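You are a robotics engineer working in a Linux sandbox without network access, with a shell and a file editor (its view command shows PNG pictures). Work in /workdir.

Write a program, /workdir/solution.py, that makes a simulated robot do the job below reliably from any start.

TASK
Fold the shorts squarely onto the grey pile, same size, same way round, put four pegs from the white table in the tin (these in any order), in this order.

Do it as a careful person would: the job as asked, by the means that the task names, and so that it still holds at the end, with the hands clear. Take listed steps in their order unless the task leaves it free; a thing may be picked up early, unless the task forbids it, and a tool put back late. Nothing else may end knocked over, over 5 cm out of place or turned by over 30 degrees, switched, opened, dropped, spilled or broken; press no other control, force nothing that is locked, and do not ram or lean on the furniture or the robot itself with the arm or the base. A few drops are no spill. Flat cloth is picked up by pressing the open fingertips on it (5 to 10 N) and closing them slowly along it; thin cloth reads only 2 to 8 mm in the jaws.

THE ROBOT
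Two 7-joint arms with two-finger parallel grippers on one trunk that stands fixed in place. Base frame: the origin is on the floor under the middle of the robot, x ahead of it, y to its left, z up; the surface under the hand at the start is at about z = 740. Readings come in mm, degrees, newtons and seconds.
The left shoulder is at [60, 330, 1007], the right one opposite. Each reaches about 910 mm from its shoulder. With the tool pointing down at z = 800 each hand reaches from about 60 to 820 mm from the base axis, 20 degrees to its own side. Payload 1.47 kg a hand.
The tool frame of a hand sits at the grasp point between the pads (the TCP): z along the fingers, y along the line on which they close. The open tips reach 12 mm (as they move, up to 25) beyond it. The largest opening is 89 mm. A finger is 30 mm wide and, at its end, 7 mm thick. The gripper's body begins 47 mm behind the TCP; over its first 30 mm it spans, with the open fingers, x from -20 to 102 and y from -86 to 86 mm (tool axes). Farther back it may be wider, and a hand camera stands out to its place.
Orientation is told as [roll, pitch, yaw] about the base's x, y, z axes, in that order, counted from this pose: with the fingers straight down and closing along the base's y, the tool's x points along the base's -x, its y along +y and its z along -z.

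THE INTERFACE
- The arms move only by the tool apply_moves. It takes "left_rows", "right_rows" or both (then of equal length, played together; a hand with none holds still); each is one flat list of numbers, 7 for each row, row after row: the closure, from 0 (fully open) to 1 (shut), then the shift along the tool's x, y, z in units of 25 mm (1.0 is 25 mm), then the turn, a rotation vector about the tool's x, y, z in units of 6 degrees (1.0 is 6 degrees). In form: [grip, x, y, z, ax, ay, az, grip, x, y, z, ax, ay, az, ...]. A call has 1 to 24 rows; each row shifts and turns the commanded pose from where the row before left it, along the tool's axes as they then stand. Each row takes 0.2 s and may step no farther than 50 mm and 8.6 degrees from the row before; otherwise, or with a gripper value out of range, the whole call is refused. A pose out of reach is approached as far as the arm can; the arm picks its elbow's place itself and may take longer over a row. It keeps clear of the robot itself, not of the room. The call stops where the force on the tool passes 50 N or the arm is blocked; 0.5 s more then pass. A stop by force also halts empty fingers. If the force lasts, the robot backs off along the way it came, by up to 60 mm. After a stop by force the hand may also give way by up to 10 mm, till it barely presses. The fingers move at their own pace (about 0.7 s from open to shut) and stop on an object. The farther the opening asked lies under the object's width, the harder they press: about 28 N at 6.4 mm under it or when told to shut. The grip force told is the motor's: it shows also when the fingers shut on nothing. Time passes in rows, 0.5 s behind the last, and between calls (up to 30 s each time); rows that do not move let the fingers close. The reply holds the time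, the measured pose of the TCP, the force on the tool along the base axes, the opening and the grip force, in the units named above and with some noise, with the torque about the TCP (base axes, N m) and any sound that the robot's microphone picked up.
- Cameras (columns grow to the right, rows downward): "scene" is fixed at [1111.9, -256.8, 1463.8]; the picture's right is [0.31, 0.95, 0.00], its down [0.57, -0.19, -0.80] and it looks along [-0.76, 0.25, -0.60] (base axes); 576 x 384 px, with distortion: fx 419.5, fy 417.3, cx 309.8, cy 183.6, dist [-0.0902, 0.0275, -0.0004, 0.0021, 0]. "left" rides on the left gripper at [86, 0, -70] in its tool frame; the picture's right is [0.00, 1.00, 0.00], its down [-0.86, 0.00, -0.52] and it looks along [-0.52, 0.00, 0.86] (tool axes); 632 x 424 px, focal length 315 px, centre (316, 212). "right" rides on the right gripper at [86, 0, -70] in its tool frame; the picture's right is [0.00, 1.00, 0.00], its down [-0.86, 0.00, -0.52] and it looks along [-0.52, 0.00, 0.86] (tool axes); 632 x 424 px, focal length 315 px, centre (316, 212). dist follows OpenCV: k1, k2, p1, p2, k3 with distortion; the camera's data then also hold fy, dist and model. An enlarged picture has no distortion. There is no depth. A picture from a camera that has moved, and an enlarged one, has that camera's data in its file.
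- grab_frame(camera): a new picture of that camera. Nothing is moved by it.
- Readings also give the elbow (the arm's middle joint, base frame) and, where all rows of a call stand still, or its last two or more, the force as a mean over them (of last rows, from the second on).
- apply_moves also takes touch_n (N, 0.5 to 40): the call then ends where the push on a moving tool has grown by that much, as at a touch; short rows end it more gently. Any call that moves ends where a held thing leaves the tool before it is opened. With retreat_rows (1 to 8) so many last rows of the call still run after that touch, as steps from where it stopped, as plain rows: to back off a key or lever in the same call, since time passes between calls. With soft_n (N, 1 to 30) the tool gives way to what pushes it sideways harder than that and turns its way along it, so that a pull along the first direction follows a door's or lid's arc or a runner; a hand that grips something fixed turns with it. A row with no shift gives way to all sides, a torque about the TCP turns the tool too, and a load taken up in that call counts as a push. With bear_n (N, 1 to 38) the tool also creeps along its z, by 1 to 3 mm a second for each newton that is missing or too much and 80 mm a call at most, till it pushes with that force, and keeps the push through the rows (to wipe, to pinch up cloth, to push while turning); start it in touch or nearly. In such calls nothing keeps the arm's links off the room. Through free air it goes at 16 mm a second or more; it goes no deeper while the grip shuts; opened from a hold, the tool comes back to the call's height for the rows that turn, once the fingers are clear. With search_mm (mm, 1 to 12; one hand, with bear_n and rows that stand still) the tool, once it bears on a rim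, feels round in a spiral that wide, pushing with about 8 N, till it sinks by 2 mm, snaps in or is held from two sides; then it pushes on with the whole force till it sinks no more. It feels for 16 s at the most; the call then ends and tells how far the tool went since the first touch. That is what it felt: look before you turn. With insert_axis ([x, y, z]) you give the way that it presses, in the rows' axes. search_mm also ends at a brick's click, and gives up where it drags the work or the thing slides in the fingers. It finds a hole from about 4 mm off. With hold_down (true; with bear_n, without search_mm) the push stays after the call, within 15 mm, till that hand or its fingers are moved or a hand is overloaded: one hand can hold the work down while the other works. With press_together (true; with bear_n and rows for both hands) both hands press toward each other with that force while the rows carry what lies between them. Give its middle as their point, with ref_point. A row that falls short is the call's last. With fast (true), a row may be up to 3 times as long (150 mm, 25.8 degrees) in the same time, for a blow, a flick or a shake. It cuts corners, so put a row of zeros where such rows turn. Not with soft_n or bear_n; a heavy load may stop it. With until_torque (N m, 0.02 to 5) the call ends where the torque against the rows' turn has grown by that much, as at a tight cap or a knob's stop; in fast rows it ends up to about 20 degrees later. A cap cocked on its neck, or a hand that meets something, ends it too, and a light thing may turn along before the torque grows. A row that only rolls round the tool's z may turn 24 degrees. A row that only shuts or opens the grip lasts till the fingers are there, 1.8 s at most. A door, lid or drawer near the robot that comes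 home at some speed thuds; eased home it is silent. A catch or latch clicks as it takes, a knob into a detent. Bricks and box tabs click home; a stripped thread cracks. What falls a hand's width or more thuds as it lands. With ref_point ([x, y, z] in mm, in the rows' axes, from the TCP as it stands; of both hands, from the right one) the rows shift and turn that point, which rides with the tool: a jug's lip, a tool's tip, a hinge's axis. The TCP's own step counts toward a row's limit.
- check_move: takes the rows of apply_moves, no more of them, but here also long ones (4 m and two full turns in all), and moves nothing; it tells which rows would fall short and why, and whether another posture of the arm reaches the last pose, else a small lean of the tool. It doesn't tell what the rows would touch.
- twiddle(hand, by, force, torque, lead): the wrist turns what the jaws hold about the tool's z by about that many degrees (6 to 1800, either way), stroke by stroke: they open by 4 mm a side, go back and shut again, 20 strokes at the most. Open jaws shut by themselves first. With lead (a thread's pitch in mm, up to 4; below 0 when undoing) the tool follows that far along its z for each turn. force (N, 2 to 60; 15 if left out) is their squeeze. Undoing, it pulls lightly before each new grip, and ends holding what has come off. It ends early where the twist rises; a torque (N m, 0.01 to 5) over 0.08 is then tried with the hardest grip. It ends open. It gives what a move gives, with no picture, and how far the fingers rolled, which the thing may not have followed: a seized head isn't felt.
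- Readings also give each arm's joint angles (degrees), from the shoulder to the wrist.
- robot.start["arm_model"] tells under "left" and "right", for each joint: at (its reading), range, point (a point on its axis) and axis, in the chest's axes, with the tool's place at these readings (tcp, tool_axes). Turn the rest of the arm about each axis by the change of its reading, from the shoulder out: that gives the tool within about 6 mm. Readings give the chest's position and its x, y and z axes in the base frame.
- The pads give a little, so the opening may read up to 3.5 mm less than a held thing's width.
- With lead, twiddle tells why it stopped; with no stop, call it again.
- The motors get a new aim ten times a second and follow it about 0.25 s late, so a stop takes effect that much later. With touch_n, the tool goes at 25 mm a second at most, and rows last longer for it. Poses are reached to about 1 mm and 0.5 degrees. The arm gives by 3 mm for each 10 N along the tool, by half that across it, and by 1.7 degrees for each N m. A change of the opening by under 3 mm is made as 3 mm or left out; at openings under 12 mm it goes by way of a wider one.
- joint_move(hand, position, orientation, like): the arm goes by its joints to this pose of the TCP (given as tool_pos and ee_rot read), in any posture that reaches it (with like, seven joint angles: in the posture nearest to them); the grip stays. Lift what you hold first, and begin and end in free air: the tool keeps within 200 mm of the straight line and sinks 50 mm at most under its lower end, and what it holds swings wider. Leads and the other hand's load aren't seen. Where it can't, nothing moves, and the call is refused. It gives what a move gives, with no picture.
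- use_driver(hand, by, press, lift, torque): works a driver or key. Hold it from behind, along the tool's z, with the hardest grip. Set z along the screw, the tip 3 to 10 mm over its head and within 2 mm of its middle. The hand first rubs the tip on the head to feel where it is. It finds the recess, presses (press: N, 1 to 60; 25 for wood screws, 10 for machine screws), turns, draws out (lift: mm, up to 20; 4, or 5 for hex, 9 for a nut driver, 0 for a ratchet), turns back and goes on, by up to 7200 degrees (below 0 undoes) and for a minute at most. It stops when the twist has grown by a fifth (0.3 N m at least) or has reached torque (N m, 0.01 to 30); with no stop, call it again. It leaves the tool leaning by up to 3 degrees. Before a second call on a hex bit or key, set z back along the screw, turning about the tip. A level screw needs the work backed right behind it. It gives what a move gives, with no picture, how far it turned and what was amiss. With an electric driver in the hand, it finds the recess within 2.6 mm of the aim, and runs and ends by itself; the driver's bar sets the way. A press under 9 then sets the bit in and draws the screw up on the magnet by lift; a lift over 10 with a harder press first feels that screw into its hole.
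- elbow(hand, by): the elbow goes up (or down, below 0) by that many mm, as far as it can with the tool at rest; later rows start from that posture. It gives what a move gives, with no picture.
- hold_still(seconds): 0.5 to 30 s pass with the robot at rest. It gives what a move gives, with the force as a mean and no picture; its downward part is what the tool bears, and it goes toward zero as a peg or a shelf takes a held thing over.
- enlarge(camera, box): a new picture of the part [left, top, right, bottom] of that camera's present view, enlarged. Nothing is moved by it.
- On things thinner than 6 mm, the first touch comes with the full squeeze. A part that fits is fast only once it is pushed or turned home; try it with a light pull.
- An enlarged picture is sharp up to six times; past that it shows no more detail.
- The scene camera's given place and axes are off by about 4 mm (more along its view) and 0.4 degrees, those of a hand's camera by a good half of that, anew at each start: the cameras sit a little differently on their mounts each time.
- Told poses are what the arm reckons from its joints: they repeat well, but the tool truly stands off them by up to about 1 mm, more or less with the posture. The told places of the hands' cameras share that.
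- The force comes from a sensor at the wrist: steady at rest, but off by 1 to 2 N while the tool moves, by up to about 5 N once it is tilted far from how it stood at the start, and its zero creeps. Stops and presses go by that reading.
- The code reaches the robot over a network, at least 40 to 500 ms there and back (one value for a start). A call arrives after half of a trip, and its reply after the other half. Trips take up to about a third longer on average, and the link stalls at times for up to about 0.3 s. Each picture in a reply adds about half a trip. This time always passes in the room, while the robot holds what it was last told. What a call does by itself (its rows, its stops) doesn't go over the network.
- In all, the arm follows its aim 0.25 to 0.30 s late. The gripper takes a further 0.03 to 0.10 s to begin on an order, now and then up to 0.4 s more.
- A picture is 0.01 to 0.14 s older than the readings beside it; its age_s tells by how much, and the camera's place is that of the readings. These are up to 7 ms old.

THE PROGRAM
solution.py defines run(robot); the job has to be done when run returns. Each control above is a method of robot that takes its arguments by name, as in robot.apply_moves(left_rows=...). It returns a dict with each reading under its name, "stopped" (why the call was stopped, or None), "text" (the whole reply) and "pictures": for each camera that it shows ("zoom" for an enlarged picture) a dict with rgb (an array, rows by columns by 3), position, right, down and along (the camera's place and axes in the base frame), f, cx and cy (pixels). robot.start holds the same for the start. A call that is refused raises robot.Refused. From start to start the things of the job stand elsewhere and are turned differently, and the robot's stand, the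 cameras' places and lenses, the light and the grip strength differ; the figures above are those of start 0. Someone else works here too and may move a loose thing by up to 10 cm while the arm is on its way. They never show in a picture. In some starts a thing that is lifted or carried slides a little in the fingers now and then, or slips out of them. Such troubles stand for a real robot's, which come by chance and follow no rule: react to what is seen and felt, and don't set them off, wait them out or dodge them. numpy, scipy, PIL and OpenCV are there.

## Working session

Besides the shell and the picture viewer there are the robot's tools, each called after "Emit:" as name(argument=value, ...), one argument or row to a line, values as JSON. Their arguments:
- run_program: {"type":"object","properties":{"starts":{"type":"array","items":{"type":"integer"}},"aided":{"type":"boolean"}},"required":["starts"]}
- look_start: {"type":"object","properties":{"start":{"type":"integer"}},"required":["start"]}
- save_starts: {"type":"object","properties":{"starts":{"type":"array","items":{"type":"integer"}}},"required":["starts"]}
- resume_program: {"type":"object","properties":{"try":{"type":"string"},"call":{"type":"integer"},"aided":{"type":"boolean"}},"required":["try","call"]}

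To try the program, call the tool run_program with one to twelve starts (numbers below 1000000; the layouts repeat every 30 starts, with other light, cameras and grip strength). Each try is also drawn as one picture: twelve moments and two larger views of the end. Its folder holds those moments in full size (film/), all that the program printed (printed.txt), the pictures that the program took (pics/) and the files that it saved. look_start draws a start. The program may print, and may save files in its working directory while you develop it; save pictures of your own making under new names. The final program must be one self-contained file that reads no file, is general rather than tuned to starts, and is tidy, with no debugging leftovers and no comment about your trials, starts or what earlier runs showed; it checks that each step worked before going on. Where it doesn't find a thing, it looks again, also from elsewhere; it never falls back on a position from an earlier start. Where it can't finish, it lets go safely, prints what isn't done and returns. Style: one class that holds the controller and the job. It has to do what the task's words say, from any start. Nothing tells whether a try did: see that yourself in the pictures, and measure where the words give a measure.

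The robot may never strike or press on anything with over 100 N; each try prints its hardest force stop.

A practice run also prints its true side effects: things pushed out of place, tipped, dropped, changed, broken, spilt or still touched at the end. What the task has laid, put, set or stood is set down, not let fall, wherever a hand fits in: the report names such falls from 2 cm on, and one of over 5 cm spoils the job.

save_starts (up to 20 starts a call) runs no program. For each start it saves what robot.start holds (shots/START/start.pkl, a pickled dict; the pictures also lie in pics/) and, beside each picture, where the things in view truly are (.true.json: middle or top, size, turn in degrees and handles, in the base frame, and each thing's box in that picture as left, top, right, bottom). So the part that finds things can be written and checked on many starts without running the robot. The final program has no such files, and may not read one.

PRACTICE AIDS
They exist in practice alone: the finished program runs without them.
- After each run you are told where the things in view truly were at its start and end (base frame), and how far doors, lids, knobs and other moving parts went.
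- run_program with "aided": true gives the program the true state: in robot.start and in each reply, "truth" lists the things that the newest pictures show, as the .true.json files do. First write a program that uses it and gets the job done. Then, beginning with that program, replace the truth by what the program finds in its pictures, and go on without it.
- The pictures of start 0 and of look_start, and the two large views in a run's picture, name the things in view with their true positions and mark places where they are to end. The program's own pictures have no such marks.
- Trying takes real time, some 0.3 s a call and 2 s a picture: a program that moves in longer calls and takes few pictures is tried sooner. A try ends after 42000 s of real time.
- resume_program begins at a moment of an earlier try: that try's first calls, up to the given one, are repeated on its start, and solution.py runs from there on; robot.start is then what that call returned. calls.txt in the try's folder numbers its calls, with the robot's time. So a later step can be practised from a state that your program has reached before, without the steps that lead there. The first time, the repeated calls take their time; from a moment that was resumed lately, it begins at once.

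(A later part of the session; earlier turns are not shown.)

```bash
cd /workdir && sed -n 1,480p src/sol.py
```

```text
"""Folds the blue shorts onto the grey pile, then puts the four pegs in the tin.

Lengths are in mm and angles in degrees, in the robot's base frame. A pose is (TCP, tool axes).
"""
import itertools
import math
import re

import cv2
import numpy as np
from scipy.spatial.transform import Rotation

TABLE = 740.0
HANDS = ('left', 'right')
OTHER = {'left': 'right', 'right': 'left'}
SHOULDER = {'left': np.array([60.0, 330.0, 1007.0]), 'right': np.array([60.0, -330.0, 1007.0])}
TOOL_DOWN = np.diag([-1.0, 1.0, -1.0])
UP = np.array([0.0, 0.0, 1.0])
OPEN = 89.0
WRIST_BEHIND = 247.0                      # from the TCP back to the last wrist joint
WRIST_OFFSET = 76.0                       # from that joint across to the forearm
FULL_REACH = 925.0                        # from the shoulder to the fingertips
MAP_ORIGIN = np.array([0.0, -950.0])      # top views have one pixel for each mm
MAP_SIZE = (1150, 1750)
PEG_COUNT, PEG_HEIGHT = 4, 16.0
TIN_SIDE, TIN_HEIGHT, TIN_FLOOR = 120.0, 45.0, 4.0
HALF_SIZE = np.array([480.0, 320.0])      # the shorts once they lie leg on leg
PILE_TOP = TABLE + 33
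PILE_SIZE = np.array([272.0, 310.0])      # crease to waistband, and across
PILE_SHAPE = np.array([(-141, 157), (143, 153), (132, -38), (96, -39), (63, -55), (62, -133), (49, -134),
                       (47, -150), (-31, -144), (-100, -135), (-143, -117)], float)


def turn(axis, angle):
    return Rotation.from_euler(axis, angle, degrees=True).as_matrix()


def aim(azimuth, lean=0.0):
    """Tool axes with the fingers leaning toward the azimuth and the camera on that side."""
    return Rotation.from_euler('zyz', [180, -lean, azimuth], degrees=True).as_matrix() @ TOOL_DOWN


def heading(azimuth):
    return np.array([math.cos(math.radians(azimuth)), math.sin(math.radians(azimuth)), 0.0])


def azimuth_of(vector):
    return math.degrees(math.atan2(vector[1], vector[0]))


def wrap(angle, period=360.0):
    return (angle + period / 2) % period - period / 2


def at_height(point, z):
    return np.array([point[0], point[1], z], float)


def tip_offset(axes):
    """From the TCP to the lowest point of the fingertips."""
    return 25 * axes[:, 2] - 12 * np.clip(axes[2, 0] / 0.17, -1, 1) * axes[:, 0]


def tip_pose(tip, axes):
    return np.asarray(tip, float) - tip_offset(axes), axes


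def stretch(hand, tcp, axes):
    """The distance from shoulder to wrist that a pose needs."""
    joint = tcp - WRIST_BEHIND * axes[:, 2] - SHOULDER[hand]
    along = joint @ axes[:, 2]
    return math.hypot(along, math.sqrt(max(joint @ joint - along ** 2, 0)) - WRIST_OFFSET)


def bearing_and_spin(hand, tcp, axes):
    """The direction from the shoulder to a pose, and how far the camera's side is turned away from it."""
    bearing = azimuth_of(tcp - SHOULDER[hand])
    return bearing, wrap(azimuth_of(axes[:, 1]) + 90 - bearing)


def least_lean(hand, tip, azimuth):
    return next((lean for lean in range(0, 60, 2) if stretch(hand, *tip_pose(tip, aim(azimuth, lean))) < 636), 60)


def reachable(hand, point, axes, near=250.0, far=630.0):
    """The pose that holds the point between the fingertips, leaning as little as the arm allows."""
    point = np.asarray(point, float)
    ray = (point - SHOULDER[hand]) / np.linalg.norm(point - SHOULDER[hand])
    hinge = np.cross(axes[:, 2], ray)
    hinge /= np.linalg.norm(hinge)
    if stretch(hand, point - 22 * axes[:, 2], axes) > far:
        leans = np.arange(0, max(math.degrees(math.acos(axes[:, 2] @ ray)) - 17, 1))
    else:
        leans = -np.arange(50)
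    for lean in leans:
        leant = Rotation.from_rotvec(hinge * lean, degrees=True).as_matrix() @ axes
        if near <= stretch(hand, point - 22 * leant[:, 2], leant) <= far:
            break
    return point - 22 * leant[:, 2], leant


def outlines(mask, least_area):
    """Outlines of the patches in a top view as base-frame points, the largest first."""
    found = cv2.findContours(mask, cv2.RETR_EXTERNAL, cv2.CHAIN_APPROX_NONE)[0]
    found = sorted((c for c in found if cv2.contourArea(c) >= least_area), key=cv2.contourArea, reverse=True)
    return [c[:, 0] + MAP_ORIGIN for c in found]


def to_frame(points, centre, yaw):
    return (np.asarray(points, float)[..., :2] - centre[:2]) @ turn('z', yaw)[:2, :2]


def box_around(points, yaw):
    """The box at this yaw that holds an outline: centre, yaw, size and the outline itself."""
    local = to_frame(points, np.zeros(2), yaw)
    low, high = np.percentile(local, [0.5, 99.5], axis=0)
    return {'centre': turn('z', yaw)[:2, :2] @ (low + high) / 2, 'yaw': yaw, 'size': high - low, 'outline': points}


def square_yaw(points, around):
    """The yaw that stands square to the two ends of an outline."""
    def sharpness(yaw):
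        along = points @ heading(yaw)[:2]
        return (np.convolve(np.bincount((along - along.min()).astype(int)), np.hanning(11)) ** 2).sum()
    return max(around + np.arange(-15, 15.1, 0.25), key=sharpness)


def place_in(box, x, y, z):
    return at_height(box['centre'], z) + turn('z', box['yaw']) @ [x, y, 0]


def box_distance(box, points):
    return np.linalg.norm(np.maximum(np.abs(to_frame(points, box['centre'], box['yaw'])) - box['size'] / 2, 0), axis=-1)


class Job:
    """The controller of both arms, what their cameras find, and the job itself."""

    def __init__(self, robot):
        self.robot = robot
        self.state = robot.start
        self.opening = {hand: OPEN for hand in HANDS}
        self.shorts = self.pile = self.tin = None
        self.pegs, self.misses, self.in_tin = [], [], 0

    # ---------------------------------------------------------------- moving

    def tcp(self, hand):
        return np.array(self.state[hand + '_tool_pos'], float)

    def axes(self, hand):
        return Rotation.from_euler('xyz', self.state[hand + '_ee_rot'], degrees=True).as_matrix() @ TOOL_DOWN

    def tip(self, hand):
        return self.tcp(hand) + tip_offset(self.axes(hand))

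    def gap(self, hand):
        return self.state[hand + '_finger_gap']

    def holds(self, hand, thickness=1.2):
        return self.opening[hand] == 0 and thickness < self.gap(hand) < 30

    def force(self, hand):
        return np.array(self.state[hand + '_ft_force'], float)

    def shifted(self, hand, shift):
        axes = self.axes(hand)
        return reachable(hand, self.tcp(hand) + 22 * axes[:, 2] + shift, axes, 190, 640)

    def go(self, *keys, step=47.0, carrying=False, **options):
        """Moves through key poses; True if nothing stopped the hands or kept them short.

        A key maps hands to (TCP, axes, opening), cut short or with None for what stays as it is,
        and may ask under 'rows' for at least that many rows.
        """
        hands = [hand for hand in HANDS if any(hand in key for key in keys)]
        way = [{hand: (self.tcp(hand), self.axes(hand), self.opening[hand]) for hand in hands}]
        for key in keys:
            spans, count = {}, key.get('rows', 1)
            for hand, begin in way[-1].items():
                end = [old if new is None else new for old, new in itertools.zip_longest(begin, key.get(hand, ()))]
                shift, spin = end[0] - begin[0], Rotation.from_matrix(begin[1].T @ end[1]).as_rotvec()
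                spans[hand] = (*begin, shift, spin, end[2] - begin[2])
                count = max(count, np.linalg.norm(shift) / step, math.degrees(np.linalg.norm(spin)) / 8.2)
            for part in np.linspace(0, 1, math.ceil(count) + 1)[1:]:
                way.append({hand: (tcp + part * shift, axes @ Rotation.from_rotvec(part * spin).as_matrix(),
                                   opening + part * change)
                            for hand, (tcp, axes, opening, shift, spin, change) in spans.items()})
        while len(way) > 1:
            batch = way[:25]
            self.state = self.robot.apply_moves(**{hand + '_rows': self.rows(hand, batch) for hand in hands}, **options)
            stop = self.state['stopped'] or ''
            row = re.search(r'row (\d+)', stop)
            done = min(int(row.group(1)), len(batch) - 1) if row else len(batch) - 1
            self.opening.update({hand: batch[done][hand][2] for hand in hands})
            if 'left the tool' in stop and not carrying:
                here = {hand: (self.tcp(hand), self.axes(hand)) for hand in hands}
                return self.go(here, *way[done:], step=step, **options)
            if stop or self.shortfall() > 12:
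                return False
            way = way[done:]
        return True

    @staticmethod
    def rows(hand, way):
        numbers = []
        for before, after in zip(way, way[1:]):
            (tcp, axes, _), (next_tcp, next_axes, opening) = before[hand], after[hand]
            spin = Rotation.from_matrix(axes.T @ next_axes).as_rotvec(degrees=True)
            numbers += [np.clip(1 - opening / OPEN, 0, 1), *axes.T @ (next_tcp - tcp) / 25, *spin / 6]
        return [float(number) for number in numbers]

    def shortfall(self):
        notes = ' '.join(str(value) for name, value in self.state.items() if 'reach' in name)
        return max(map(float, re.findall(r'short by ([0-9.]+) mm', notes)), default=0.0)

    def swing(self, hand, tcp, axes, elbow_out=0.0):
        """Joint move to a pose, in a posture with the elbow high and the wrist far from its limits."""
        side = 1 if hand == 'right' else -1
        bearing, spin = bearing_and_spin(hand, tcp, axes)
        posture = [side * bearing - 0.8 * elbow_out, 25 + 0.3 * elbow_out, elbow_out, 100, -0.5 * elbow_out, 70,
                   -side * spin]
        orientation = Rotation.from_matrix(axes @ TOOL_DOWN).as_euler('xyz', degrees=True)
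        try:
            self.state = self.robot.joint_move(hand=hand, position=tcp.tolist(), orientation=orientation.tolist(),
                                               like=posture)
        except self.robot.Refused:
            return False
        return np.linalg.norm(self.tcp(hand) - tcp) < 10

    def carry(self, hand, tcp, axes):
        """A straight move at an easy pace, so that a thing that slips out doesn't fly far."""
        poses = (self.tcp(hand), self.axes(hand)), (tcp, axes)
        ends = [[*pose[0] + 22 * pose[1][:, 2], sum(bearing_and_spin(hand, *pose))] for pose in poses]
        between = [{hand: reachable(hand, key[:3], aim(key[3]))} for key in np.linspace(*ends, 5)[1:-1]]
        far = np.linalg.norm(tcp - self.tcp(hand)) > 100
        return self.go(*(between if far else []), {hand: (tcp, axes)}, step=32, carrying=True)

    def travel(self, hand, tcp, axes, elbow_out=0.0):
        """Takes a hand through free air to a pose; an empty one goes by a joint move where it can."""
        return (self.holds(hand) and self.carry(hand, tcp, axes)
                or self.swing(hand, tcp, axes, elbow_out) or self.go({hand: (tcp, axes)}))

    def pinch(self, grips, force, rows, inner_stays):
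        """Presses the open fingertips on the cloth and closes them along it; grips: hand -> (middle, axes, opening)."""
        def above(height):
            return {hand: (*tip_pose(middle + height * UP, axes), opening)
                    for hand, (middle, axes, opening) in grips.items()}

        if not (self.go(above(35)) and self.go(above(4), step=25)):
            return
        still = {hand: () for hand in grips}
        self.go({**still, 'rows': 4}, bear_n=force)
        shut = {hand: (self.tcp(hand) + inner_stays * (opening / 2 - 3) * axes[:, 1], None, 0.0)
                for hand, (_, axes, opening) in grips.items()}
        self.go({**shut, 'rows': rows}, still, bear_n=force)

    # ---------------------------------------------------------------- seeing

    def look(self, camera):
        return self.sort_pixels(self.robot.grab_frame(camera=camera)['pictures'][camera], camera)

    def sort_pixels(self, picture, camera):
        """A view: the camera's geometry and a mask for each colour that matters."""
        lens = np.array([[picture['f'], 0, picture['cx'] - 0.5],
                         [0, picture.get('fy', picture['f']), picture['cy'] - 0.5], [0, 0, 1]])
        rgb = np.asarray(picture['rgb'], np.uint8)
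        if picture.get('dist') is not None:
            rgb = cv2.undistort(rgb, lens, np.array(picture['dist'], float))
        rgb = cv2.GaussianBlur(rgb, (0, 0), 0.8).astype(np.float32) + 1
        clear = np.ones(rgb.shape[:2], np.uint8)
        if camera in HANDS:
            for finger in self.finger_shapes(self.gap(camera)):
                pixels = finger @ lens.T
                cv2.fillConvexPoly(clear, cv2.convexHull((pixels[:, :2] / pixels[:, 2:]).astype(np.int32)), 0)
        level = rgb.mean(axis=2)
        plain = (np.ptp(rgb, axis=2) < 0.25 * level) & (clear > 0) & (rgb.max(axis=2) < 250)
        pale = plain & (level >= np.percentile(level[plain], 70)) if plain.any() else level > 0
        white = np.median(rgb[pale], axis=0)
        red, green, blue = np.moveaxis(rgb / white, 2, 0)
        level = (red + green + blue) / 3
        tint = np.ptp(rgb / white, axis=2) / level
        masks = {'blue': (blue > 1.35 * red) & (green > 1.1 * red) & (blue - red > 0.1),
                 'yellow': (green > 1.9 * blue) & (red > 1.9 * blue) & (green > 0.72 * red) & (green > 0.3),
                 'red': (red > 2.0 * green) & (red > 2.0 * blue) & (red > 0.2),
                 'plain': (tint < 0.25) & (level > 0.12) & (clear > 0),
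                 'dull': (tint < 0.45) & (level > 0.12)}
        view = {name: mask.astype(np.uint8) * 255 for name, mask in masks.items()}
        view['clear'], view['level'] = clear * 255, np.log(level)
        view['matrix'] = lens @ np.array([picture['right'], picture['down'], picture['along']], float)
        view['position'] = np.array(picture['position'], float)
        return view

    @staticmethod
    def finger_shapes(gap):
        """The corners of both fingers with their linkage, in the axes of the hand's camera."""
        camera = np.array([[0, 1, 0], [-0.857, 0, -0.515], [-0.515, 0, 0.857]])
        tip = 26 - 14 * (gap / OPEN) ** 2
        levels = ((tip, 16, 9), (tip - 45, 17, 16), (-40, 20, 30))
        for side in (1, -1):
            corners = [(x * half, side * (gap / 2 + y), z) for z, half, thick in levels
                       for x in (1, -1) for y in (-2, thick)]
            yield (np.array(corners) - [86, 0, -70]) @ camera.T

    @staticmethod
    def warp(view, image, z):
        """An image of a view as it would look from straight above if all of it lay at height z."""
        plane = np.column_stack([(1, 0, 0), (0, 1, 0), at_height(MAP_ORIGIN, z) - view['position']])
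        return cv2.warpPerspective(image, view['matrix'] @ plane, MAP_SIZE,
                                   flags=cv2.INTER_LINEAR | cv2.WARP_INVERSE_MAP)

    def top_view(self, view, mask, z):
        return (self.warp(view, mask, z) > 127).astype(np.uint8)

    def solids(self, view, colour, height):
        """Boxes round the footprints of the upright things of one colour that stand on the table."""
        mask = cv2.morphologyEx(view[colour], cv2.MORPH_CLOSE, np.ones((7, 7), np.uint8))
        boxes = []
        for contour in cv2.findContours(mask, cv2.RETR_EXTERNAL, cv2.CHAIN_APPROX_SIMPLE)[0]:
            if cv2.contourArea(contour) < 25:
                continue
            patch = cv2.fillConvexPoly(np.zeros_like(mask), cv2.convexHull(contour), 255)
            rim = (cv2.dilate(patch, np.ones((15, 15), np.uint8)) > patch) & (view['clear'] > 0)
            if (view['dull'] | view['blue'])[rim].sum() < 0.35 * 255 * rim.sum():
                continue
            base = self.top_view(view, patch, TABLE + 2) & self.top_view(view, patch, TABLE + height - 2)
            for outline in outlines(base, 150)[:1]:
                centre, size, yaw = cv2.minAreaRect(outline.astype(np.float32))
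                if size[0] < size[1]:
                    size, yaw = size[::-1], yaw + 90
                left, top, width, depth = cv2.boundingRect(contour)
                whole = min(left, top) > 0 and left + width < mask.shape[1] and top + depth < mask.shape[0]
                boxes.append({'centre': np.array(centre), 'size': np.array(size), 'yaw': wrap(yaw, 180),
                              'outline': outline, 'whole': whole})
        return boxes

    def find_tin(self, view):
        tins = [box for box in self.solids(view, 'red', TIN_HEIGHT) if 100 < box['size'][1] <= box['size'][0] < 140]
        return min(tins, key=lambda box: box['size'][0] - box['size'][1], default=None)

    def find_pegs(self, view):
        pegs = [box for box in self.solids(view, 'yellow', PEG_HEIGHT) if 30 < box['size'][0] < 160]
        for peg in pegs:
            moments = cv2.moments(peg['outline'].astype(np.float32))
            peg['whole'] &= bool(58 < peg['size'][0] < 90 and peg['size'][1] > 13)
            peg['yaw'] = azimuth_of((moments['mu20'] - moments['mu02'], 2 * moments['mu11'])) / 2
        return pegs

    def cloth_outline(self, views, z):
        mask = np.maximum.reduce([self.top_view(view, view['blue'], z) for view in views])
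        parts = outlines(cv2.morphologyEx(mask, cv2.MORPH_OPEN, np.ones((3, 3), np.uint8)), 8000)
        return np.vstack(parts) if parts else None

    def find_flat_shorts(self, views):
        """The spread shorts: a frame on the middle of the hem, x toward the waistband, and their outline."""
        outline = self.cloth_outline(views, TABLE + 5)
        if outline is None:
            return None
        yaw = 0.0
        for _ in range(3):
            hem = [outline[np.argmax(outline @ heading(yaw + side)[:2])] for side in (135, -135)]
            waist = [outline[np.argmax(outline @ heading(yaw + side)[:2])] for side in (30, -30)]
            centre = np.mean(hem, axis=0)
            axis = np.mean(waist, axis=0) - centre
            yaw = azimuth_of(axis)
        width, length = np.linalg.norm(hem[0] - hem[1]), np.linalg.norm(axis)
        return {'centre': centre, 'yaw': yaw, 'outline': outline, 'hem': hem, 'length': length,
                'whole': 590 < width < 680 and 440 < length < 520 and 340 < np.linalg.norm(waist[0] - waist[1]) < 450}

    @staticmethod
    def edges(frame, x):
        """The least and the greatest y of an outline at this x, both in its own frame."""
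        local = to_frame(frame['outline'], frame['centre'], frame['yaw'])
        across = local[np.argsort(np.abs(local[:, 0] - x))[:40], 1]
        return across.min(), across.max()

    def find_pile(self, view, centre, yaw, reach):
        """Fits the outline of folded shorts to the steps from grey to white, within reach of a guess."""
        points, normals = [], []
        for begin, end in zip(PILE_SHAPE, np.roll(PILE_SHAPE, -1, axis=0)):
            length = np.linalg.norm(end - begin)
            points += list(np.linspace(begin, end, int(length / 9) + 3)[1:-1])
            normals += [(end - begin)[::-1] * [-1, 1] / length] * (len(points) - len(normals))
        points, normals = np.array(points), np.array(normals)
        plain = cv2.erode(self.top_view(view, view['plain'], PILE_TOP - 4), np.ones((3, 3), np.uint8))
        level = np.where(plain, cv2.blur(self.warp(view, view['level'], PILE_TOP - 4), (3, 3)), np.nan)

        def level_at(places):
            x, y = np.clip(np.rint(places - MAP_ORIGIN).astype(int), 0, np.array(MAP_SIZE) - 1).T
            return level[y, x]

        def fit(centres, angle, band):
            outside, inside = (level_at((points + side * normals) @ turn('z', -angle)[:2, :2] + centres[:, None])
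                               for side in (band, -band))
            scores = np.nan_to_num(np.clip(outside - inside, -0.1, 0.3)).mean(axis=0) / 0.3
            return scores.max(), angle, centres[scores.argmax()]

        for span, pitch, swivel, band in ((reach, 10, 4, 9), (12, 3, 1, 5), (3, 1, 0.3, 3)):
            steps = np.arange(-span, span + 1, pitch)
            centres = np.asarray(centre[:2]) + np.array(list(itertools.product(steps, steps)))
            score, yaw, centre = max((fit(centres, yaw + k * swivel, band) for k in range(-4, 5)), key=lambda f: f[0])
        return {'centre': centre, 'yaw': yaw, 'size': PILE_SIZE} if score > 0.25 else None

    @staticmethod
    def look_pose(hand, point, azimuth, height=340.0):
        """A pose from which the hand's camera sees the table round the point, clear of the fingers."""
        return (*reachable(hand, at_height(point, TABLE + height) - 25 * heading(azimuth), aim(azimuth, 22)), OPEN)

    def survey(self):
        """Finds the spread shorts and the tin from above."""
        start = [self.sort_pixels(picture, camera) for camera, picture in self.robot.start['pictures'].items()]
        outline = self.cloth_outline(start, TABLE + 5)
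        middle = np.array([500.0, 0.0]) if outline is None else (outline.min(axis=0) + outline.max(axis=0)) / 2
        for height in (340, 340, 400, 440):
            poses = {'right': self.look_pose('right', middle + [0, -270], -90, height),
                     'left': self.look_pose('left', middle + [0, 270], 90, height)}
            for hand in [hand for hand in poses if not self.swing(hand, *poses[hand][:2])]:
                self.travel(hand, *poses[hand][:2])
            views = [self.look(hand) for hand in HANDS]
            self.shorts = self.find_flat_shorts(views)
            self.tin = self.find_tin(views[0]) or self.tin
            if self.shorts and self.shorts['whole']:
                return
            outline = self.cloth_outline(views + [self.look('scene')], TABLE + 5)
            if outline is not None:
                middle = (outline.min(axis=0) + outline.max(axis=0)) / 2
        raise RuntimeError('the shorts were not found lying flat')

    def locate_tin(self, turned=0.0):
        """Brings the left hand over the tin, turned by so much against its sides, and measures it anew."""
        guess = self.tin['centre'] if self.tin else place_in(self.shorts, 260, 380, 0)
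        for height in (190, 260, 340, 400):
            azimuth = self.grip_azimuth('left', guess, wrap(self.tin['yaw'], 90) + turned if self.tin else 0)
            self.travel('left', *self.look_pose('left', guess, azimuth, height)[:2])
            tin = self.find_tin(self.look('left'))
            if tin and tin['whole']:
                self.tin = tin
                return
            rough = tin or self.find_tin(self.look('scene'))
            guess = rough['centre'] if rough else guess
        raise RuntimeError('the tin was not found')

    # ---------------------------------------------------------------- freeing the cloth from the tin

    def touches_tin(self):
        return bool(self.tin) and box_distance(self.tin, self.shorts['outline']).min() < 7

    def draw_tin_off(self, home):
        """Pins the cloth down, tips the tin toward it and draws it off, then stands it 30 mm beside its home."""
        self.locate_tin()
        outline, yaw = self.shorts['outline'], self.shorts['yaw']
        caught = outline[np.argmin(box_distance(self.tin, outline))]
        lengthwise = yaw + wrap(self.tin['yaw'] - yaw, 90)
        along, outward, axes = heading(lengthwise), heading(lengthwise + 90), aim(lengthwise)
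        pivot = at_height(self.tin['centre'], TABLE + 2) - (TIN_SIDE / 2 - 1) * outward
        pivot += np.clip((caught - self.tin['centre']) @ along[:2], -30, 30) * along
        wall = tip_pose(pivot + 20 * UP, axes)[0]
        pin = place_in(self.shorts, to_frame(caught, self.shorts['centre'], yaw)[0] + 14, 50, TABLE + 6)
        pinning = aim(yaw + 75, max(35, least_lean('right', pin, yaw + 75)))

        def tipped(angle, shift):
            tilt = Rotation.from_rotvec(angle * along, degrees=True).as_matrix()
            return {'left': (pivot + tilt @ (wall - pivot) + 34 * UP + shift, tilt @ axes)}

        self.travel('right', *tip_pose(pin + 70 * UP, pinning), elbow_out=30)
        self.go({'left': (wall + 32 * UP, axes, 24.0), 'right': (*tip_pose(pin + 20 * UP, pinning), 14.0)})
        if self.go({'left': (wall,), 'right': tip_pose(pin, pinning)}, step=6, touch_n=8):
            self.go({'left': (None, None, 0.0)})
        if self.holds('left'):
            for depth in (10, 3, 3):
                if self.force('right')[2] < 15:
                    self.go({'right': (self.tcp('right') - depth * UP,)}, step=3)
            self.go(tipped(0, -4 * outward), carrying=True)
        for force in (18, 24, 30):
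            if not (self.holds('left') and self.go(tipped(45, 5 * outward), carrying=True)):
                break
            if self.go(tipped(45, 65 * outward), step=10, carrying=True, touch_n=force):
                break
            self.go(tipped(45, 25 * outward), tipped(-10, 25 * outward), carrying=True)
        if self.holds('left'):
```

```bash
cd /workdir && sed -n 480,930p src/sol.py
```

```text
        if self.holds('left'):
            aside = at_height(home - self.tin['centre'], 0) + 30 * outward
            self.go(tipped(0, aside), {'left': (wall + aside + 6 * UP,)}, carrying=True)
            self.go({'left': (wall + aside - 3 * UP,)}, step=3, carrying=True, touch_n=3)
            self.go({'left': (None, None, 24.0)})
        self.go({hand: (self.tcp(hand) + 90 * UP,) for hand in HANDS})

    def free_shorts(self):
        """A tin that stands on the edge of the cloth catches it and would be dragged along."""
        home = self.tin['centre'] if self.tin else None
        for _ in range(3):
            if not self.touches_tin():
                return
            self.draw_tin_off(home)
            self.survey()
        if self.touches_tin():
            raise RuntimeError('the shorts stay caught on the tin')

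    # ---------------------------------------------------------------- first fold: left half onto right half

    def corner_grip(self, opening):
        """The right hand's grip on the left corner of the hem that keeps its wrist clear of the left arm."""
        yaw = self.shorts['yaw']
        joints = [SHOULDER['left'] - 267 * UP, SHOULDER['left'], np.array(self.state['left_elbow'], float),
                  self.tcp('left') - WRIST_BEHIND * self.axes('left')[:, 2]]
        left_arm = np.vstack([np.linspace(a, b, 20) for a, b in zip(joints, joints[1:])])
        choices = []
        for angle in range(45, 96, 10):
            inset = [np.interp(angle, [45, 75], [6, 0]), np.interp(angle, [45, 75], [-6, -22]), 0]
            middle = at_height(self.shorts['hem'][0], TABLE + 3) + turn('z', yaw) @ inset
            middle -= (opening / 2 - 10) * heading(yaw + angle + 90)
            for lean in range(least_lean('right', middle, yaw + angle), 62, 4):
                tcp, axes = tip_pose(middle + 20 * UP, aim(yaw + angle, lean))
                room = np.linalg.norm(left_arm - (tcp - WRIST_BEHIND * axes[:, 2]), axis=1).min()
                choices.append((min(room, 190) - 0.3 * angle - 0.1 * lean - 2 * max(lean - 40, 0), angle, lean, middle))
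        return max(choices, key=lambda choice: choice[0])[1:]

    def side_grip(self, opening):
        """The left hand's grip on the left edge, a little short of the waistband."""
        x, angle = self.shorts['length'] - 85, -20
        middle = place_in(self.shorts, x, self.edges(self.shorts, x)[1], TABLE + 3)
        middle -= (opening / 2 - 10) * heading(self.shorts['yaw'] + angle + 90)
        return angle, least_lean('left', middle, self.shorts['yaw'] + angle), middle

    def take_edge(self):
        """Pinches up the left edge with both hands; returns each hand's turn against the shorts and its lean."""
        yaw, opening = self.shorts['yaw'], {'left': 43.0, 'right': 33.0}
        grips = {'left': self.side_grip(opening['left'])}
        angle, lean, middle = grips['left']
        self.travel('left', *tip_pose(middle + 85 * UP, aim(yaw + angle, lean)), elbow_out=45)
        grips['right'] = angle, lean, middle = self.corner_grip(opening['right'])
        self.travel('right', *tip_pose(middle + [30, -170, 70], aim(yaw + angle, max(lean, 25))), elbow_out=55)
        self.go({'right': (*tip_pose(middle + [15, -90, 40], aim(yaw + angle, max(lean, 25))), opening['right'])})
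        for attempt in range(4):
            places = {hand: (middle - 3 * attempt * heading(yaw + angle + 90), aim(yaw + angle, lean),
                             opening[hand] + 6 * attempt)
                      for hand, (angle, lean, middle) in grips.items() if not self.holds(hand)}
            if attempt:
                self.go({hand: (None, None, 24.0) for hand in places})
            self.pinch(places, 7 + attempt, 8, True)
            if all(map(self.holds, HANDS)):
                return {hand: grip[:2] for hand, grip in grips.items()}
        return None

    def fold_lengthwise(self):
        """Lays the left half on the right half and returns the middle of the result, or None if the cloth is lost.

        Where the left arm would be too short for the way down, the lifted shorts are first drawn toward it.
        """
        grips, yaw = self.take_edge(), self.shorts['yaw']
        if grips is None:
            return None
        held = {hand: to_frame(self.tip(hand), self.shorts['centre'], yaw) for hand in HANDS}
        short, last_height = {'left': 21, 'right': 6}, {'left': 21, 'right': 28}
        extra_height, lag = {'left': 5, 'right': 22}, {'left': 0, 'right': 25}
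        ahead, aside = to_frame(SHOULDER['left'], place_in(self.shorts, *held['left'] * [1, -1], 0), yaw)
        draw = max(aside - math.sqrt(max(885 ** 2 - ahead ** 2, 0)), 0)

        def flap(hand, phase, pull, mirrored):
            """Up to the fold line at phase 1, then straight down to the other side at phase 2."""
            (x, width), (angle, lean) = held[hand], grips[hand]
            if phase <= 1:
                arc = phase * math.pi / 2
                y, z = width * math.cos(arc), width * (math.sin(arc) + 1 - math.cos(arc)) / 2
            else:
                y, z = (1 - phase) * (width - short[hand]), (2 - phase) * width + (phase - 1) * last_height[hand]
            z += np.interp(phase, [0.6, 0.9, 1.0, 1.25], [0, 1, 1, 0]) * extra_height[hand]
            y += np.interp(phase, [0.5, 1.0, 1.2, 1.7], [0, 1, 1, 0]) * lag[hand]
            y += pull * (draw + 0.3 * width * (phase < 0.65))
            if hand == 'left':
                outward_lean, last_lean, last_angle = lean * (1 - phase / 2), 0, -10
            else:
                outward_lean = np.interp(phase, [0, 0.6, 1.1, 1.8], [lean, 45, 40, 0])
                last_lean, last_angle = np.interp(phase, [1.4, 1.95], [0, mirrored * lean]), -angle
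                x += np.interp(phase, [0.5, 1.7], [0, 10])
            spin = np.interp(phase, [0.8, 1.9], [0, last_angle - angle])
            axes = turn('z', yaw + angle) @ turn('y', -outward_lean) @ aim(spin, last_lean)
            return reachable(hand, place_in(self.shorts, x, y, TABLE + 2 + z), axes, near=200, far=635)

        phases = [*np.linspace(0, 2, 27), 2]
        steps = [(phase, phase > 0.65) for phase in phases]
        if draw:
            steps[9:9] = [(phases[8], pull) for pull in np.linspace(0.1, 1, 10)]
        path, upright = ([{hand: flap(hand, *step, mirrored) for hand in HANDS} for step in steps]
                         for mirrored in (1, 0))
        if not self.go(*path[1:], carrying=True):
            reached = np.argmin([np.linalg.norm(key['left'][0] - self.tcp('left')) for key in path])
            if steps[reached][0] < 1.45:
                self.go(*path[reached::-1])
                return None
            self.go(*upright[reached:])
        away = {'left': heading(yaw - 90), 'right': heading(yaw - 135)}
        self.go({hand: (None, None, 24.0) for hand in HANDS},
                *[{hand: self.shifted(hand, far * away[hand] + rise * UP) for hand in HANDS}
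                  for far, rise in ((12, 0), (32, 6), (32, 60))], step=20)
        return place_in(self.shorts, 240, draw - 150, 0)

    def fold_in_half(self):
        """Folds the shorts leg on leg, checks the result and returns the box round it."""
        for _ in range(3):
            self.survey()
            self.free_shorts()
            middle = self.fold_lengthwise()
            if middle is None:
                self.let_go()
                continue
            half = self.measure_for_pile(middle)
            if np.all(np.abs(half['size'] - HALF_SIZE) < 60):
                return half
        raise RuntimeError('the shorts could not be folded leg on leg')

    # ---------------------------------------------------------------- second fold: across, onto the pile

    def measure_for_pile(self, middle):
        """Finds the half-folded shorts and the pile to their right; returns the shorts' box."""
        spots = {'left': middle, 'right': place_in(self.shorts, 270, -470, 0)}
        for height in (340, 380, 420):
            for hand in ('right', 'left'):
                self.travel(hand, *self.look_pose(hand, spots[hand], -90, height)[:2], elbow_out=20)
            self.go({hand: (None, None, OPEN) for hand in HANDS})
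            views = [self.look(hand) for hand in HANDS]
            outline = self.cloth_outline(views, TABLE + 10)
            self.pile = self.find_pile(views[1], spots['right'], self.shorts['yaw'], 130) or self.pile
            if outline is not None and self.pile:
                return box_around(outline, (self.shorts['yaw'] + square_yaw(outline, self.shorts['yaw'])) / 2)
            rough = self.find_pile(self.look('scene'), spots['right'], self.shorts['yaw'], 300)
            spots['right'] = rough['centre'] if rough else spots['right'] + [40, -30, 0]
        raise RuntimeError('the grey pile was not found')

    def take_crease(self, half, drop, opening):
        """Pinches all layers with both hands, this far from the waistband; returns the left grip's place across."""
        x = half['size'][0] / 2 - drop
        straight = np.median([self.edges(half, x + further)[1] for further in (30, 60, 90, 120)])
        right = self.edges(half, x)[0] + 34
        corner = place_in(self.pile, *self.pile['size'] * [-0.5, 0.5], PILE_TOP)
        inset = np.interp(np.linalg.norm(corner - SHOULDER['left']), [860, 900], [25, 2])
        across = {'left': max(straight - inset, right + 200), 'right': right}
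        azimuth = half['yaw'] - 90
        spots = {hand: place_in(half, x, across[hand], TABLE + 6) for hand in HANDS}
        grips = {hand: (spot, aim(azimuth, least_lean(hand, spot, azimuth)), opening) for hand, spot in spots.items()}
        for attempt in range(3):
            self.pinch(grips, 9 + 2 * attempt, 10, False)
            if all(self.holds(hand, 6.5) for hand in HANDS):
                return across['left']
            self.go({hand: (None, None, opening) for hand in HANDS})
        raise RuntimeError('the half-folded shorts could not be pinched up')

    def follow_pile(self):
        """Notes if the pile has moved; from its right, where the camera now is, its side makes it seem nearer."""
        seen = self.find_pile(self.look('right'), self.pile['centre'], self.pile['yaw'], 110)
        if seen:
            seen['centre'] = place_in(seen, -2, 6, 0)[:2]
            if np.linalg.norm(seen['centre'] - self.pile['centre']) > 9 or abs(seen['yaw'] - self.pile['yaw']) > 2.5:
                self.pile = seen

    def fold_onto_pile(self, half):
        """Lifts the shorts by their crease, so that both ends hang down, and lays them on the pile waistband up."""
        opening = 78.0
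        drop, pleat = self.pile['size'][0] - 4, opening / 2 - 5
        hang = drop - pleat
        across = self.take_crease(half, drop, opening)
        tips = {hand: self.tip(hand) for hand in HANDS}
        span = np.linalg.norm(tips['left'] - tips['right']) + 4
        clear = 40 * heading(half['yaw'] + 90)
        lifts = [{hand: reachable(hand, tips[hand] + clear + rise * UP, aim(half['yaw'] - 90)) for hand in HANDS}
                 for rise in (25, hang + 75)]
        if not self.go(*lifts, step=30, carrying=True):
            raise RuntimeError('the shorts slipped from the fingers')

        def laying(left_to_lay, rise, shift, least_slant=0.0):
            """Both hands while so much cloth still hangs; the crease slants where the left arm is short."""
            frame = turn('z', self.pile['yaw'])
            x = pleat + 1 - self.pile['size'][0] / 2 + left_to_lay + shift
            foot = place_in(self.pile, x, across - 6, PILE_TOP + 1)
            for slant in np.arange(least_slant, np.interp(left_to_lay, [0, 90], [1, 36])):
                sine, cosine = math.sin(math.radians(slant)), math.cos(math.radians(slant))
                line = frame @ [-sine, cosine, 0]
                left = foot + left_to_lay * (sine * line + cosine * UP) + rise * UP
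                if np.linalg.norm((left - SHOULDER['left'])[:2]) < 860:
                    break
            left -= (left - SHOULDER['left']) * max(1 - FULL_REACH / np.linalg.norm(left - SHOULDER['left']), 0)
            axes = aim(self.pile['yaw'] + slant - 90, slant)
            return {'left': reachable('left', left, axes, far=635),
                    'right': reachable('right', left + span * (sine * UP - cosine * line), axes, far=625)}, slant

        self.go({**laying(hang, 35, -110)[0], 'rows': 12}, carrying=True)
        self.follow_pile()
        lead = -10
        over, slant = laying(hang, 30, lead)
        keys = [laying(rest, np.interp(rest, [0, 40, hang], [22, 5, 0]), lead * rest / hang,
                       slant * (rest / hang) ** 1.5)[0] for rest in np.linspace(hang, 0, 15)]
        if not (self.go({**over, 'rows': 6}, {'rows': 4}, carrying=True) and self.go(*keys, carrying=True)):
            raise RuntimeError('laying the shorts on the pile was interrupted')
        self.release_crease()

    def release_crease(self):
        """Lets go, drawing the fingers out backward, and pats down what the pinch has left standing."""
        back, axes = -heading(self.pile['yaw']), aim(self.pile['yaw'] - 90)
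        tips = {hand: self.tip(hand) for hand in HANDS}

        def above(far, height):
            return {hand: (*reachable(hand, at_height(tip + far * back, PILE_TOP + height), axes, 190, 640), 10.0)
                    for hand, tip in tips.items()}

        self.go({**{hand: (self.tcp(hand) + 8 * back, None, 32.0) for hand in HANDS}, 'rows': 2},
                *[{hand: self.shifted(hand, far * back + rise * UP) for hand in HANDS}
                  for far, rise in ((15, 12), (45, 35), (45, 80))], step=20)
        for far, height in ((10, 16), (25, 10)):
            self.go(above(far, 70), above(far, height + 15), step=25)
            self.go(above(far, height), step=5, touch_n=8)
            self.go(above(far, 70), step=15)

    def misfit(self):
        """How far the shorts reach past the pile's near, right, far and left edge; infinite if they aren't seen."""
        for height in (350, 420):
            self.go({'left': (*reachable('left', place_in(self.shorts, 150, 100, TABLE + 220), aim(-45)), OPEN),
                     'right': self.look_pose('right', self.pile['centre'], -90, height)})
            outline = self.cloth_outline([self.look('right')], PILE_TOP + 10)
            if outline is not None:
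                local = to_frame(outline, self.pile['centre'], self.pile['yaw'])
                return np.concatenate([-local.min(axis=0), local.max(axis=0)]) - np.tile(self.pile['size'] / 2, 2)
        return np.full(4, np.inf)

    def check_fold(self):
        worst = np.abs(self.misfit()).max()
        if worst > 70:
            raise RuntimeError('the shorts did not come to lie on the pile')
        if worst > 25:
            print(f'Not done neatly: an edge of the shorts lies {worst:.0f} mm from that of the pile.')

    # ---------------------------------------------------------------- pegs

    def loose_pegs(self, view):
        self.tin = self.find_tin(view) or self.tin
        return [peg for peg in self.find_pegs(view) if not self.tin or box_distance(self.tin, peg['centre']) > 0]

    def park(self, hand):
        side = 1 if hand == 'left' else -1
        if side * self.tcp(hand)[1] < 400 or self.tcp(hand)[2] < TABLE + 200:
            self.travel(hand, *reachable(hand, [400, side * 520, TABLE + 290], aim(side * 30, 15)))

    def grip_azimuth(self, hand, point, yaw):
        """Of the two ways along this yaw, the one that points away from the shoulder."""
        bearing = azimuth_of(point[:2] - SHOULDER[hand][:2])
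        return bearing + wrap(yaw - bearing, 180)

    def peg_grip(self, hand, peg, azimuth=None):
        """The least awkward grip on a peg, and how awkward it is: leaning sideways, a finger tends to ride over it."""
        if azimuth is None:
            azimuth = self.grip_azimuth(hand, peg['centre'], peg['yaw'])
        tilt = sum(14 * side for side in (1, -1)
                   if box_distance(self.pile, peg['centre'] + side * 60 * heading(azimuth + 90)[:2]) < 15)
        misses = sum(who == hand and np.linalg.norm(where - peg['centre']) < 40 for who, where in self.misses)
        choices = []
        for lean in (0, 15, 30):
            tcp, axes = reachable(hand, at_height(peg['centre'], TABLE + 6), aim(azimuth, lean) @ turn('x', tilt), 185)
            room = np.linalg.norm((tcp - WRIST_BEHIND * axes[:, 2] - SHOULDER[OTHER[hand]])[:2])
            awkward = np.degrees(np.arcsin(np.abs(axes[2, :2]))) @ [0.4, 1] + max(215 - room, 0) / 2 + 15 * misses
            choices.append((awkward + max(stretch(hand, tcp, axes) - 630, 0), tcp, axes))
        return min(choices, key=lambda choice: choice[0])

    def hover(self, hand, pose, opening):
        """Goes to a pose; close to its own shoulder the arm gets there only with the elbow turned out."""
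        if np.linalg.norm(pose[0] - self.tcp(hand)) > 130 or (pose[1] * self.axes(hand)).sum() < 2:
            self.swing(hand, *pose, elbow_out=np.interp(stretch(hand, *pose), [150, 230, 300], [80, 50, 0]))
        self.go({hand: (*pose, opening)})

    def close_in(self, hand, peg):
        """Hovers close above a peg, following it if it has been moved, and returns where it is now."""
        found = True
        for looks_left in (3, 2, 1, 0):
            axes = self.peg_grip(hand, peg)[2] @ turn('y', 0 if found else 12)
            above = at_height(peg['centre'], TABLE + (130 if found else 300))
            self.hover(hand, reachable(hand, above, axes, near=200), 60.0)
            nearest = min(self.loose_pegs(self.look(hand)), default=None,
                          key=lambda other: np.linalg.norm(other['centre'] - peg['centre']))
            if found and nearest and np.linalg.norm(nearest['centre'] - peg['centre']) < 40:
                if nearest['whole'] or not looks_left:
                    return nearest
            found, peg = nearest is not None, nearest or peg
        return None

    def grip_peg(self, hand, peg):
        """Grips a peg across its middle and lifts it."""
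        facing = azimuth_of(self.axes(hand)[:, 1]) + 90
        _, tcp, axes = self.peg_grip(hand, peg, facing + wrap(peg['yaw'] - facing, 180))
        back, slope = -axes[:, 2], np.abs(axes[2, :2]).sum()
        if not self.go({hand: (tcp + 70 * back, axes, 36.0)}, {hand: (tcp + 22 * back,)}):
            self.go({hand: self.shifted(hand, 80 * UP)})
            return
        self.go({hand: (tcp + 20 * slope * back,)}, step=5, touch_n=6)
        if np.linalg.norm(self.tcp(hand) - tcp) < 7 + 20 * slope:
            self.go({hand: (tcp + 10 * slope * back, None, 0.0), 'rows': 3})
        if self.gap(hand) > 30:
            self.go({hand: (None, None, 42.0)})
        self.go({hand: (tcp + 50 * back,)}, {hand: (tcp + 50 * back + 80 * UP,)}, carrying=True)

    def lay_flat(self, hand, peg):
        """A peg that looks much too short stands on its end: a light push at its top lays it down."""
        inward = azimuth_of(place_in(self.shorts, 240, 0, 0)[:2] - peg['centre'])
        push = heading(inward + wrap(peg['yaw'] - inward, 180))
        tcp, axes = reachable(hand, at_height(peg['centre'], TABLE + 56) - 55 * push, self.axes(hand), near=185)
        self.go({hand: (tcp + 70 * UP, axes, 12.0)})
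        if self.go({hand: (tcp,)}, step=5, touch_n=5):
            self.go({hand: (tcp + 85 * push,)}, step=5, touch_n=5)
        self.go({hand: self.shifted(hand, 75 * UP)})

    def pick_peg(self, hand, peg):
        """Tries for a peg once more if it was moved or missed, and notes where a hand has failed."""
        for _ in range(2):
            seen = self.close_in(hand, peg)
            if seen and seen['size'][0] < 55:
                self.lay_flat(hand, seen)
                seen = self.close_in(hand, seen)
            if seen is None:
                break
            self.grip_peg(hand, seen)
            if self.holds(hand, 8):
                return True
            peg = seen
        self.misses.append((hand, peg['centre']))
        return False

    def set_down(self, hand, spot, yaw, clearance):
        """Lowers the held peg onto the spot until it touches, and lets go; False if it never got there."""
        tcp, axes = reachable(hand, spot + 6 * UP, aim(self.grip_azimuth(hand, spot, yaw)), near=185)
        if not self.go({hand: (tcp + (clearance + 45) * UP, axes)}, {hand: (tcp + clearance * UP,)}, carrying=True):
            return False
        for depth, step in ((6, 5), (-6, 2)):
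            if not self.go({hand: (tcp + depth * UP,)}, step=step, carrying=True, touch_n=4):
                break
        landed = self.tcp(hand)[2] - tcp[2] < PEG_HEIGHT + 4
        if landed:
            self.go({hand: (None, None, self.gap(hand) + 12)})
        self.go({hand: (at_height(self.tcp(hand), tcp[2] + 120),)})
        return landed

    def lay_aside(self, hand):
        """Lays the held peg on a free spot in the middle of the table, and looks for it if it is lost on the way."""
        across = -0.6 * self.shorts['centre'][1]
        others = [thing['centre'] for thing in self.pegs + [self.tin] if thing]
        spots = [place_in(self.shorts, x, across + y, TABLE) for y in (0, 70) for x in (110, 210, 310)]
        spot = max(spots, key=lambda s: min([95] + [np.linalg.norm(s[:2] - other) for other in others]))
        self.travel(hand, *reachable(hand, spot + 110 * UP, aim(self.grip_azimuth(hand, spot, 0))))
        if self.holds(hand, 8) and self.set_down(hand, spot, 0, 14):
            self.pegs.append({'centre': spot[:2], 'yaw': 0.0})
        else:
            self.let_go()
            self.scan(hand, [(160, across - 60)])

    def put_in_tin(self):
        """Lays the held peg in the tin: two side by side on its floor, the next two across them."""
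        layer, side = divmod(self.in_tin % PEG_COUNT, 2)
        for offset in (19, 12):
            self.locate_tin(90 * layer)
            if not self.holds('left', 8):
                return
            yaw = wrap(self.tin['yaw'], 90) + 90 * layer
            spot = at_height(self.tin['centre'], TABLE + TIN_FLOOR + layer * PEG_HEIGHT)
            spot += (1 - 2 * side) * offset * heading(yaw + 90)
            if self.set_down('left', spot, yaw, TABLE + TIN_HEIGHT + 6 - spot[2]):
                self.in_tin += 1
                return

    def scan(self, hand, spots):
        """Notes the pegs that the hand sees lying loose round some spots on the table."""
        for x, y in spots:
            spot = place_in(self.shorts, x, y, 0)
            azimuth = azimuth_of(spot - SHOULDER[hand]) + (45 if hand == 'left' else 0)
            self.travel(hand, *self.look_pose(hand, spot, azimuth, 330)[:2])
            self.go({hand: (None, None, OPEN)})
            self.pegs += [peg for peg in self.loose_pegs(self.look(hand))
                          if all(np.linalg.norm(peg['centre'] - other['centre']) > 30 for other in self.pegs)]

    def hand_for(self, peg):
        return 'right' if self.peg_grip('right', peg)[0] + 4 < self.peg_grip('left', peg)[0] else 'left'

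    def gather_pegs(self):
        """The left hand fills the tin; the right hand first passes over the pegs that suit it better."""
        for attempt in range(5):
            self.pegs = []
            self.scan('left', [(220, 300), (480, 150)][:2 if attempt else 1])
            self.park('left')
            self.scan('right', [(120, -420), (150, -130), (480, -330)][:3 if attempt else 1])
            for peg in [peg for peg in self.pegs if self.hand_for(peg) == 'right']:
                if self.pick_peg('right', peg):
                    self.pegs = [other for other in self.pegs if other is not peg]
                    self.lay_aside('right')
            self.park('right')
            for peg in [peg for peg in self.pegs if self.hand_for(peg) == 'left']:
                if self.pick_peg('left', peg):
                    self.put_in_tin()
                if self.holds('left', 8):
                    self.lay_aside('left')
            self.locate_tin()
            if self.in_tin >= PEG_COUNT and not self.loose_pegs(self.look('left')):
                return
        raise RuntimeError(f'only {self.in_tin} of {PEG_COUNT} pegs were put in the tin')

    # ---------------------------------------------------------------- the job

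    def let_go(self):
        """Lowers whatever a hand still holds until it touches, opens, and lifts both hands clear."""
        holding = list(filter(self.holds, HANDS))
        if holding:
            self.go({hand: self.shifted(hand, (TABLE + 10 - self.tip(hand)[2]) * UP) for hand in holding},
                    step=6, touch_n=5)
            self.go({hand: (None, None, 34.0) for hand in holding})
        self.go({hand: self.shifted(hand, max(TABLE + 150 - self.tip(hand)[2], 0) * UP) for hand in HANDS})

    def run(self):
        left_to_do = ['fold the shorts onto the pile', 'put the pegs in the tin']
        try:
            self.fold_onto_pile(self.fold_in_half())
            self.check_fold()
            left_to_do.pop(0)
            self.gather_pegs()
        except (RuntimeError, self.robot.Refused) as trouble:
            print(f'Not done: {" and ".join(left_to_do)}; {trouble}.')
            self.let_go()


def run(robot):
    Job(robot).run()
```

Emit:
resume_program(
  try="027_start931032",
  call=28,
  aided=true,
)

```text
start 931032: the program ran to its end; ended at 95 s after 22 calls; force stops 0; side effects: none; picture: runs/028_start931032/film.png
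truly, at the start (base frame, mm): blue shorts middle [563.0, 120.0, 742.0], its own corners (two of the hem, then the upper outer ends) [[325.0, 438.0, 745.0], [325.0, -198.0, 745.0], [805.0, -78.0, 746.0], [804.0, 315.0, 750.0]], the middle of its top edge [805.0, 120.0, 742.0], 100% lying open; peg middle [356.0, -237.0, 748.0], turned -13.0 degrees; peg tin top [560.0, 510.0, 744.0], turned 0.0 degrees; peg middle [360.0, -399.0, 748.0], turned -51.0 degrees; peg middle [681.0, 443.0, 748.0], turned -59.0 degrees; peg middle [420.0, 507.0, 748.0], turned 115.0 degrees; tin middle [560.0, 510.0, 762.0], turned 0.0 degrees; folded grey shorts middle [571.0, -351.0, 764.0], turned -87.0 degrees; folded grey shorts middle [576.0, -345.0, 748.0], turned -90.0 degrees
truly, at the end (base frame, mm): blue shorts middle [547.0, -344.0, 782.0], its own corners (two of the hem, then the upper outer ends) [[611.0, -486.0, 773.0], [661.0, -501.0, 758.0], [693.0, -395.0, 775.0], [684.0, -388.0, 807.0]], the middle of its top edge [676.0, -203.0, 788.0], 31% lying open; peg middle [356.0, -237.0, 748.0], turned -13.0 degrees; peg tin top [560.0, 510.0, 744.0], turned 0.0 degrees; peg middle [360.0, -399.0, 748.0], turned -51.0 degrees; peg middle [681.0, 443.0, 748.0], turned -59.0 degrees; peg middle [420.0, 507.0, 748.0], turned 115.0 degrees; folded grey shorts middle [571.0, -351.0, 764.0], turned -87.0 degrees; folded grey shorts middle [576.0, -345.0, 748.0], turned -90.0 degrees
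{'left': array([ 463., -238.,  794.]), 'right': array([ 472., -456.,  794.])}
held top 825.0 mid [553.0, -344.0, 784.0] corners [[458, -217, 811], [459, -483, 781], [660, -502, 759], [688, -210, 794]] neck [688.0, -210.0, 794.0] gaps [9.6, 9.6] f [[1.0, -0.0, 2.0], [1.0, 1.0, 0.0]]
released top 817.0 mid [548.0, -344.0, 783.0] corners [[437, -214, 796], [449, -489, 807], [660, -501, 758], [676, -203, 788]] neck [676.0, -203.0, 788.0] gaps [31.8, 31.4] f [[-0.0, 0.0, -0.0], [-0.0, -0.0, 0.0]]
pat top 807.0 mid [547.0, -344.0, 782.0] corners [[433, -214, 781], [444, -490, 800], [661, -501, 758], [676, -203, 788]] neck [676.0, -203.0, 788.0] gaps [10.0, 8.9] f [[-0.0, 0.0, 0.0], [0.0, -0.0, -0.0]]
pat top 807.0 mid [547.0, -344.0, 782.0] corners [[433, -214, 780], [432, -481, 793], [661, -501, 758], [676, -203, 788]] neck [676.0, -203.0, 788.0] gaps [10.0, 9.2] f [[-0.0, 0.0, -0.0], [-0.0, 0.0, 0.0]]
```

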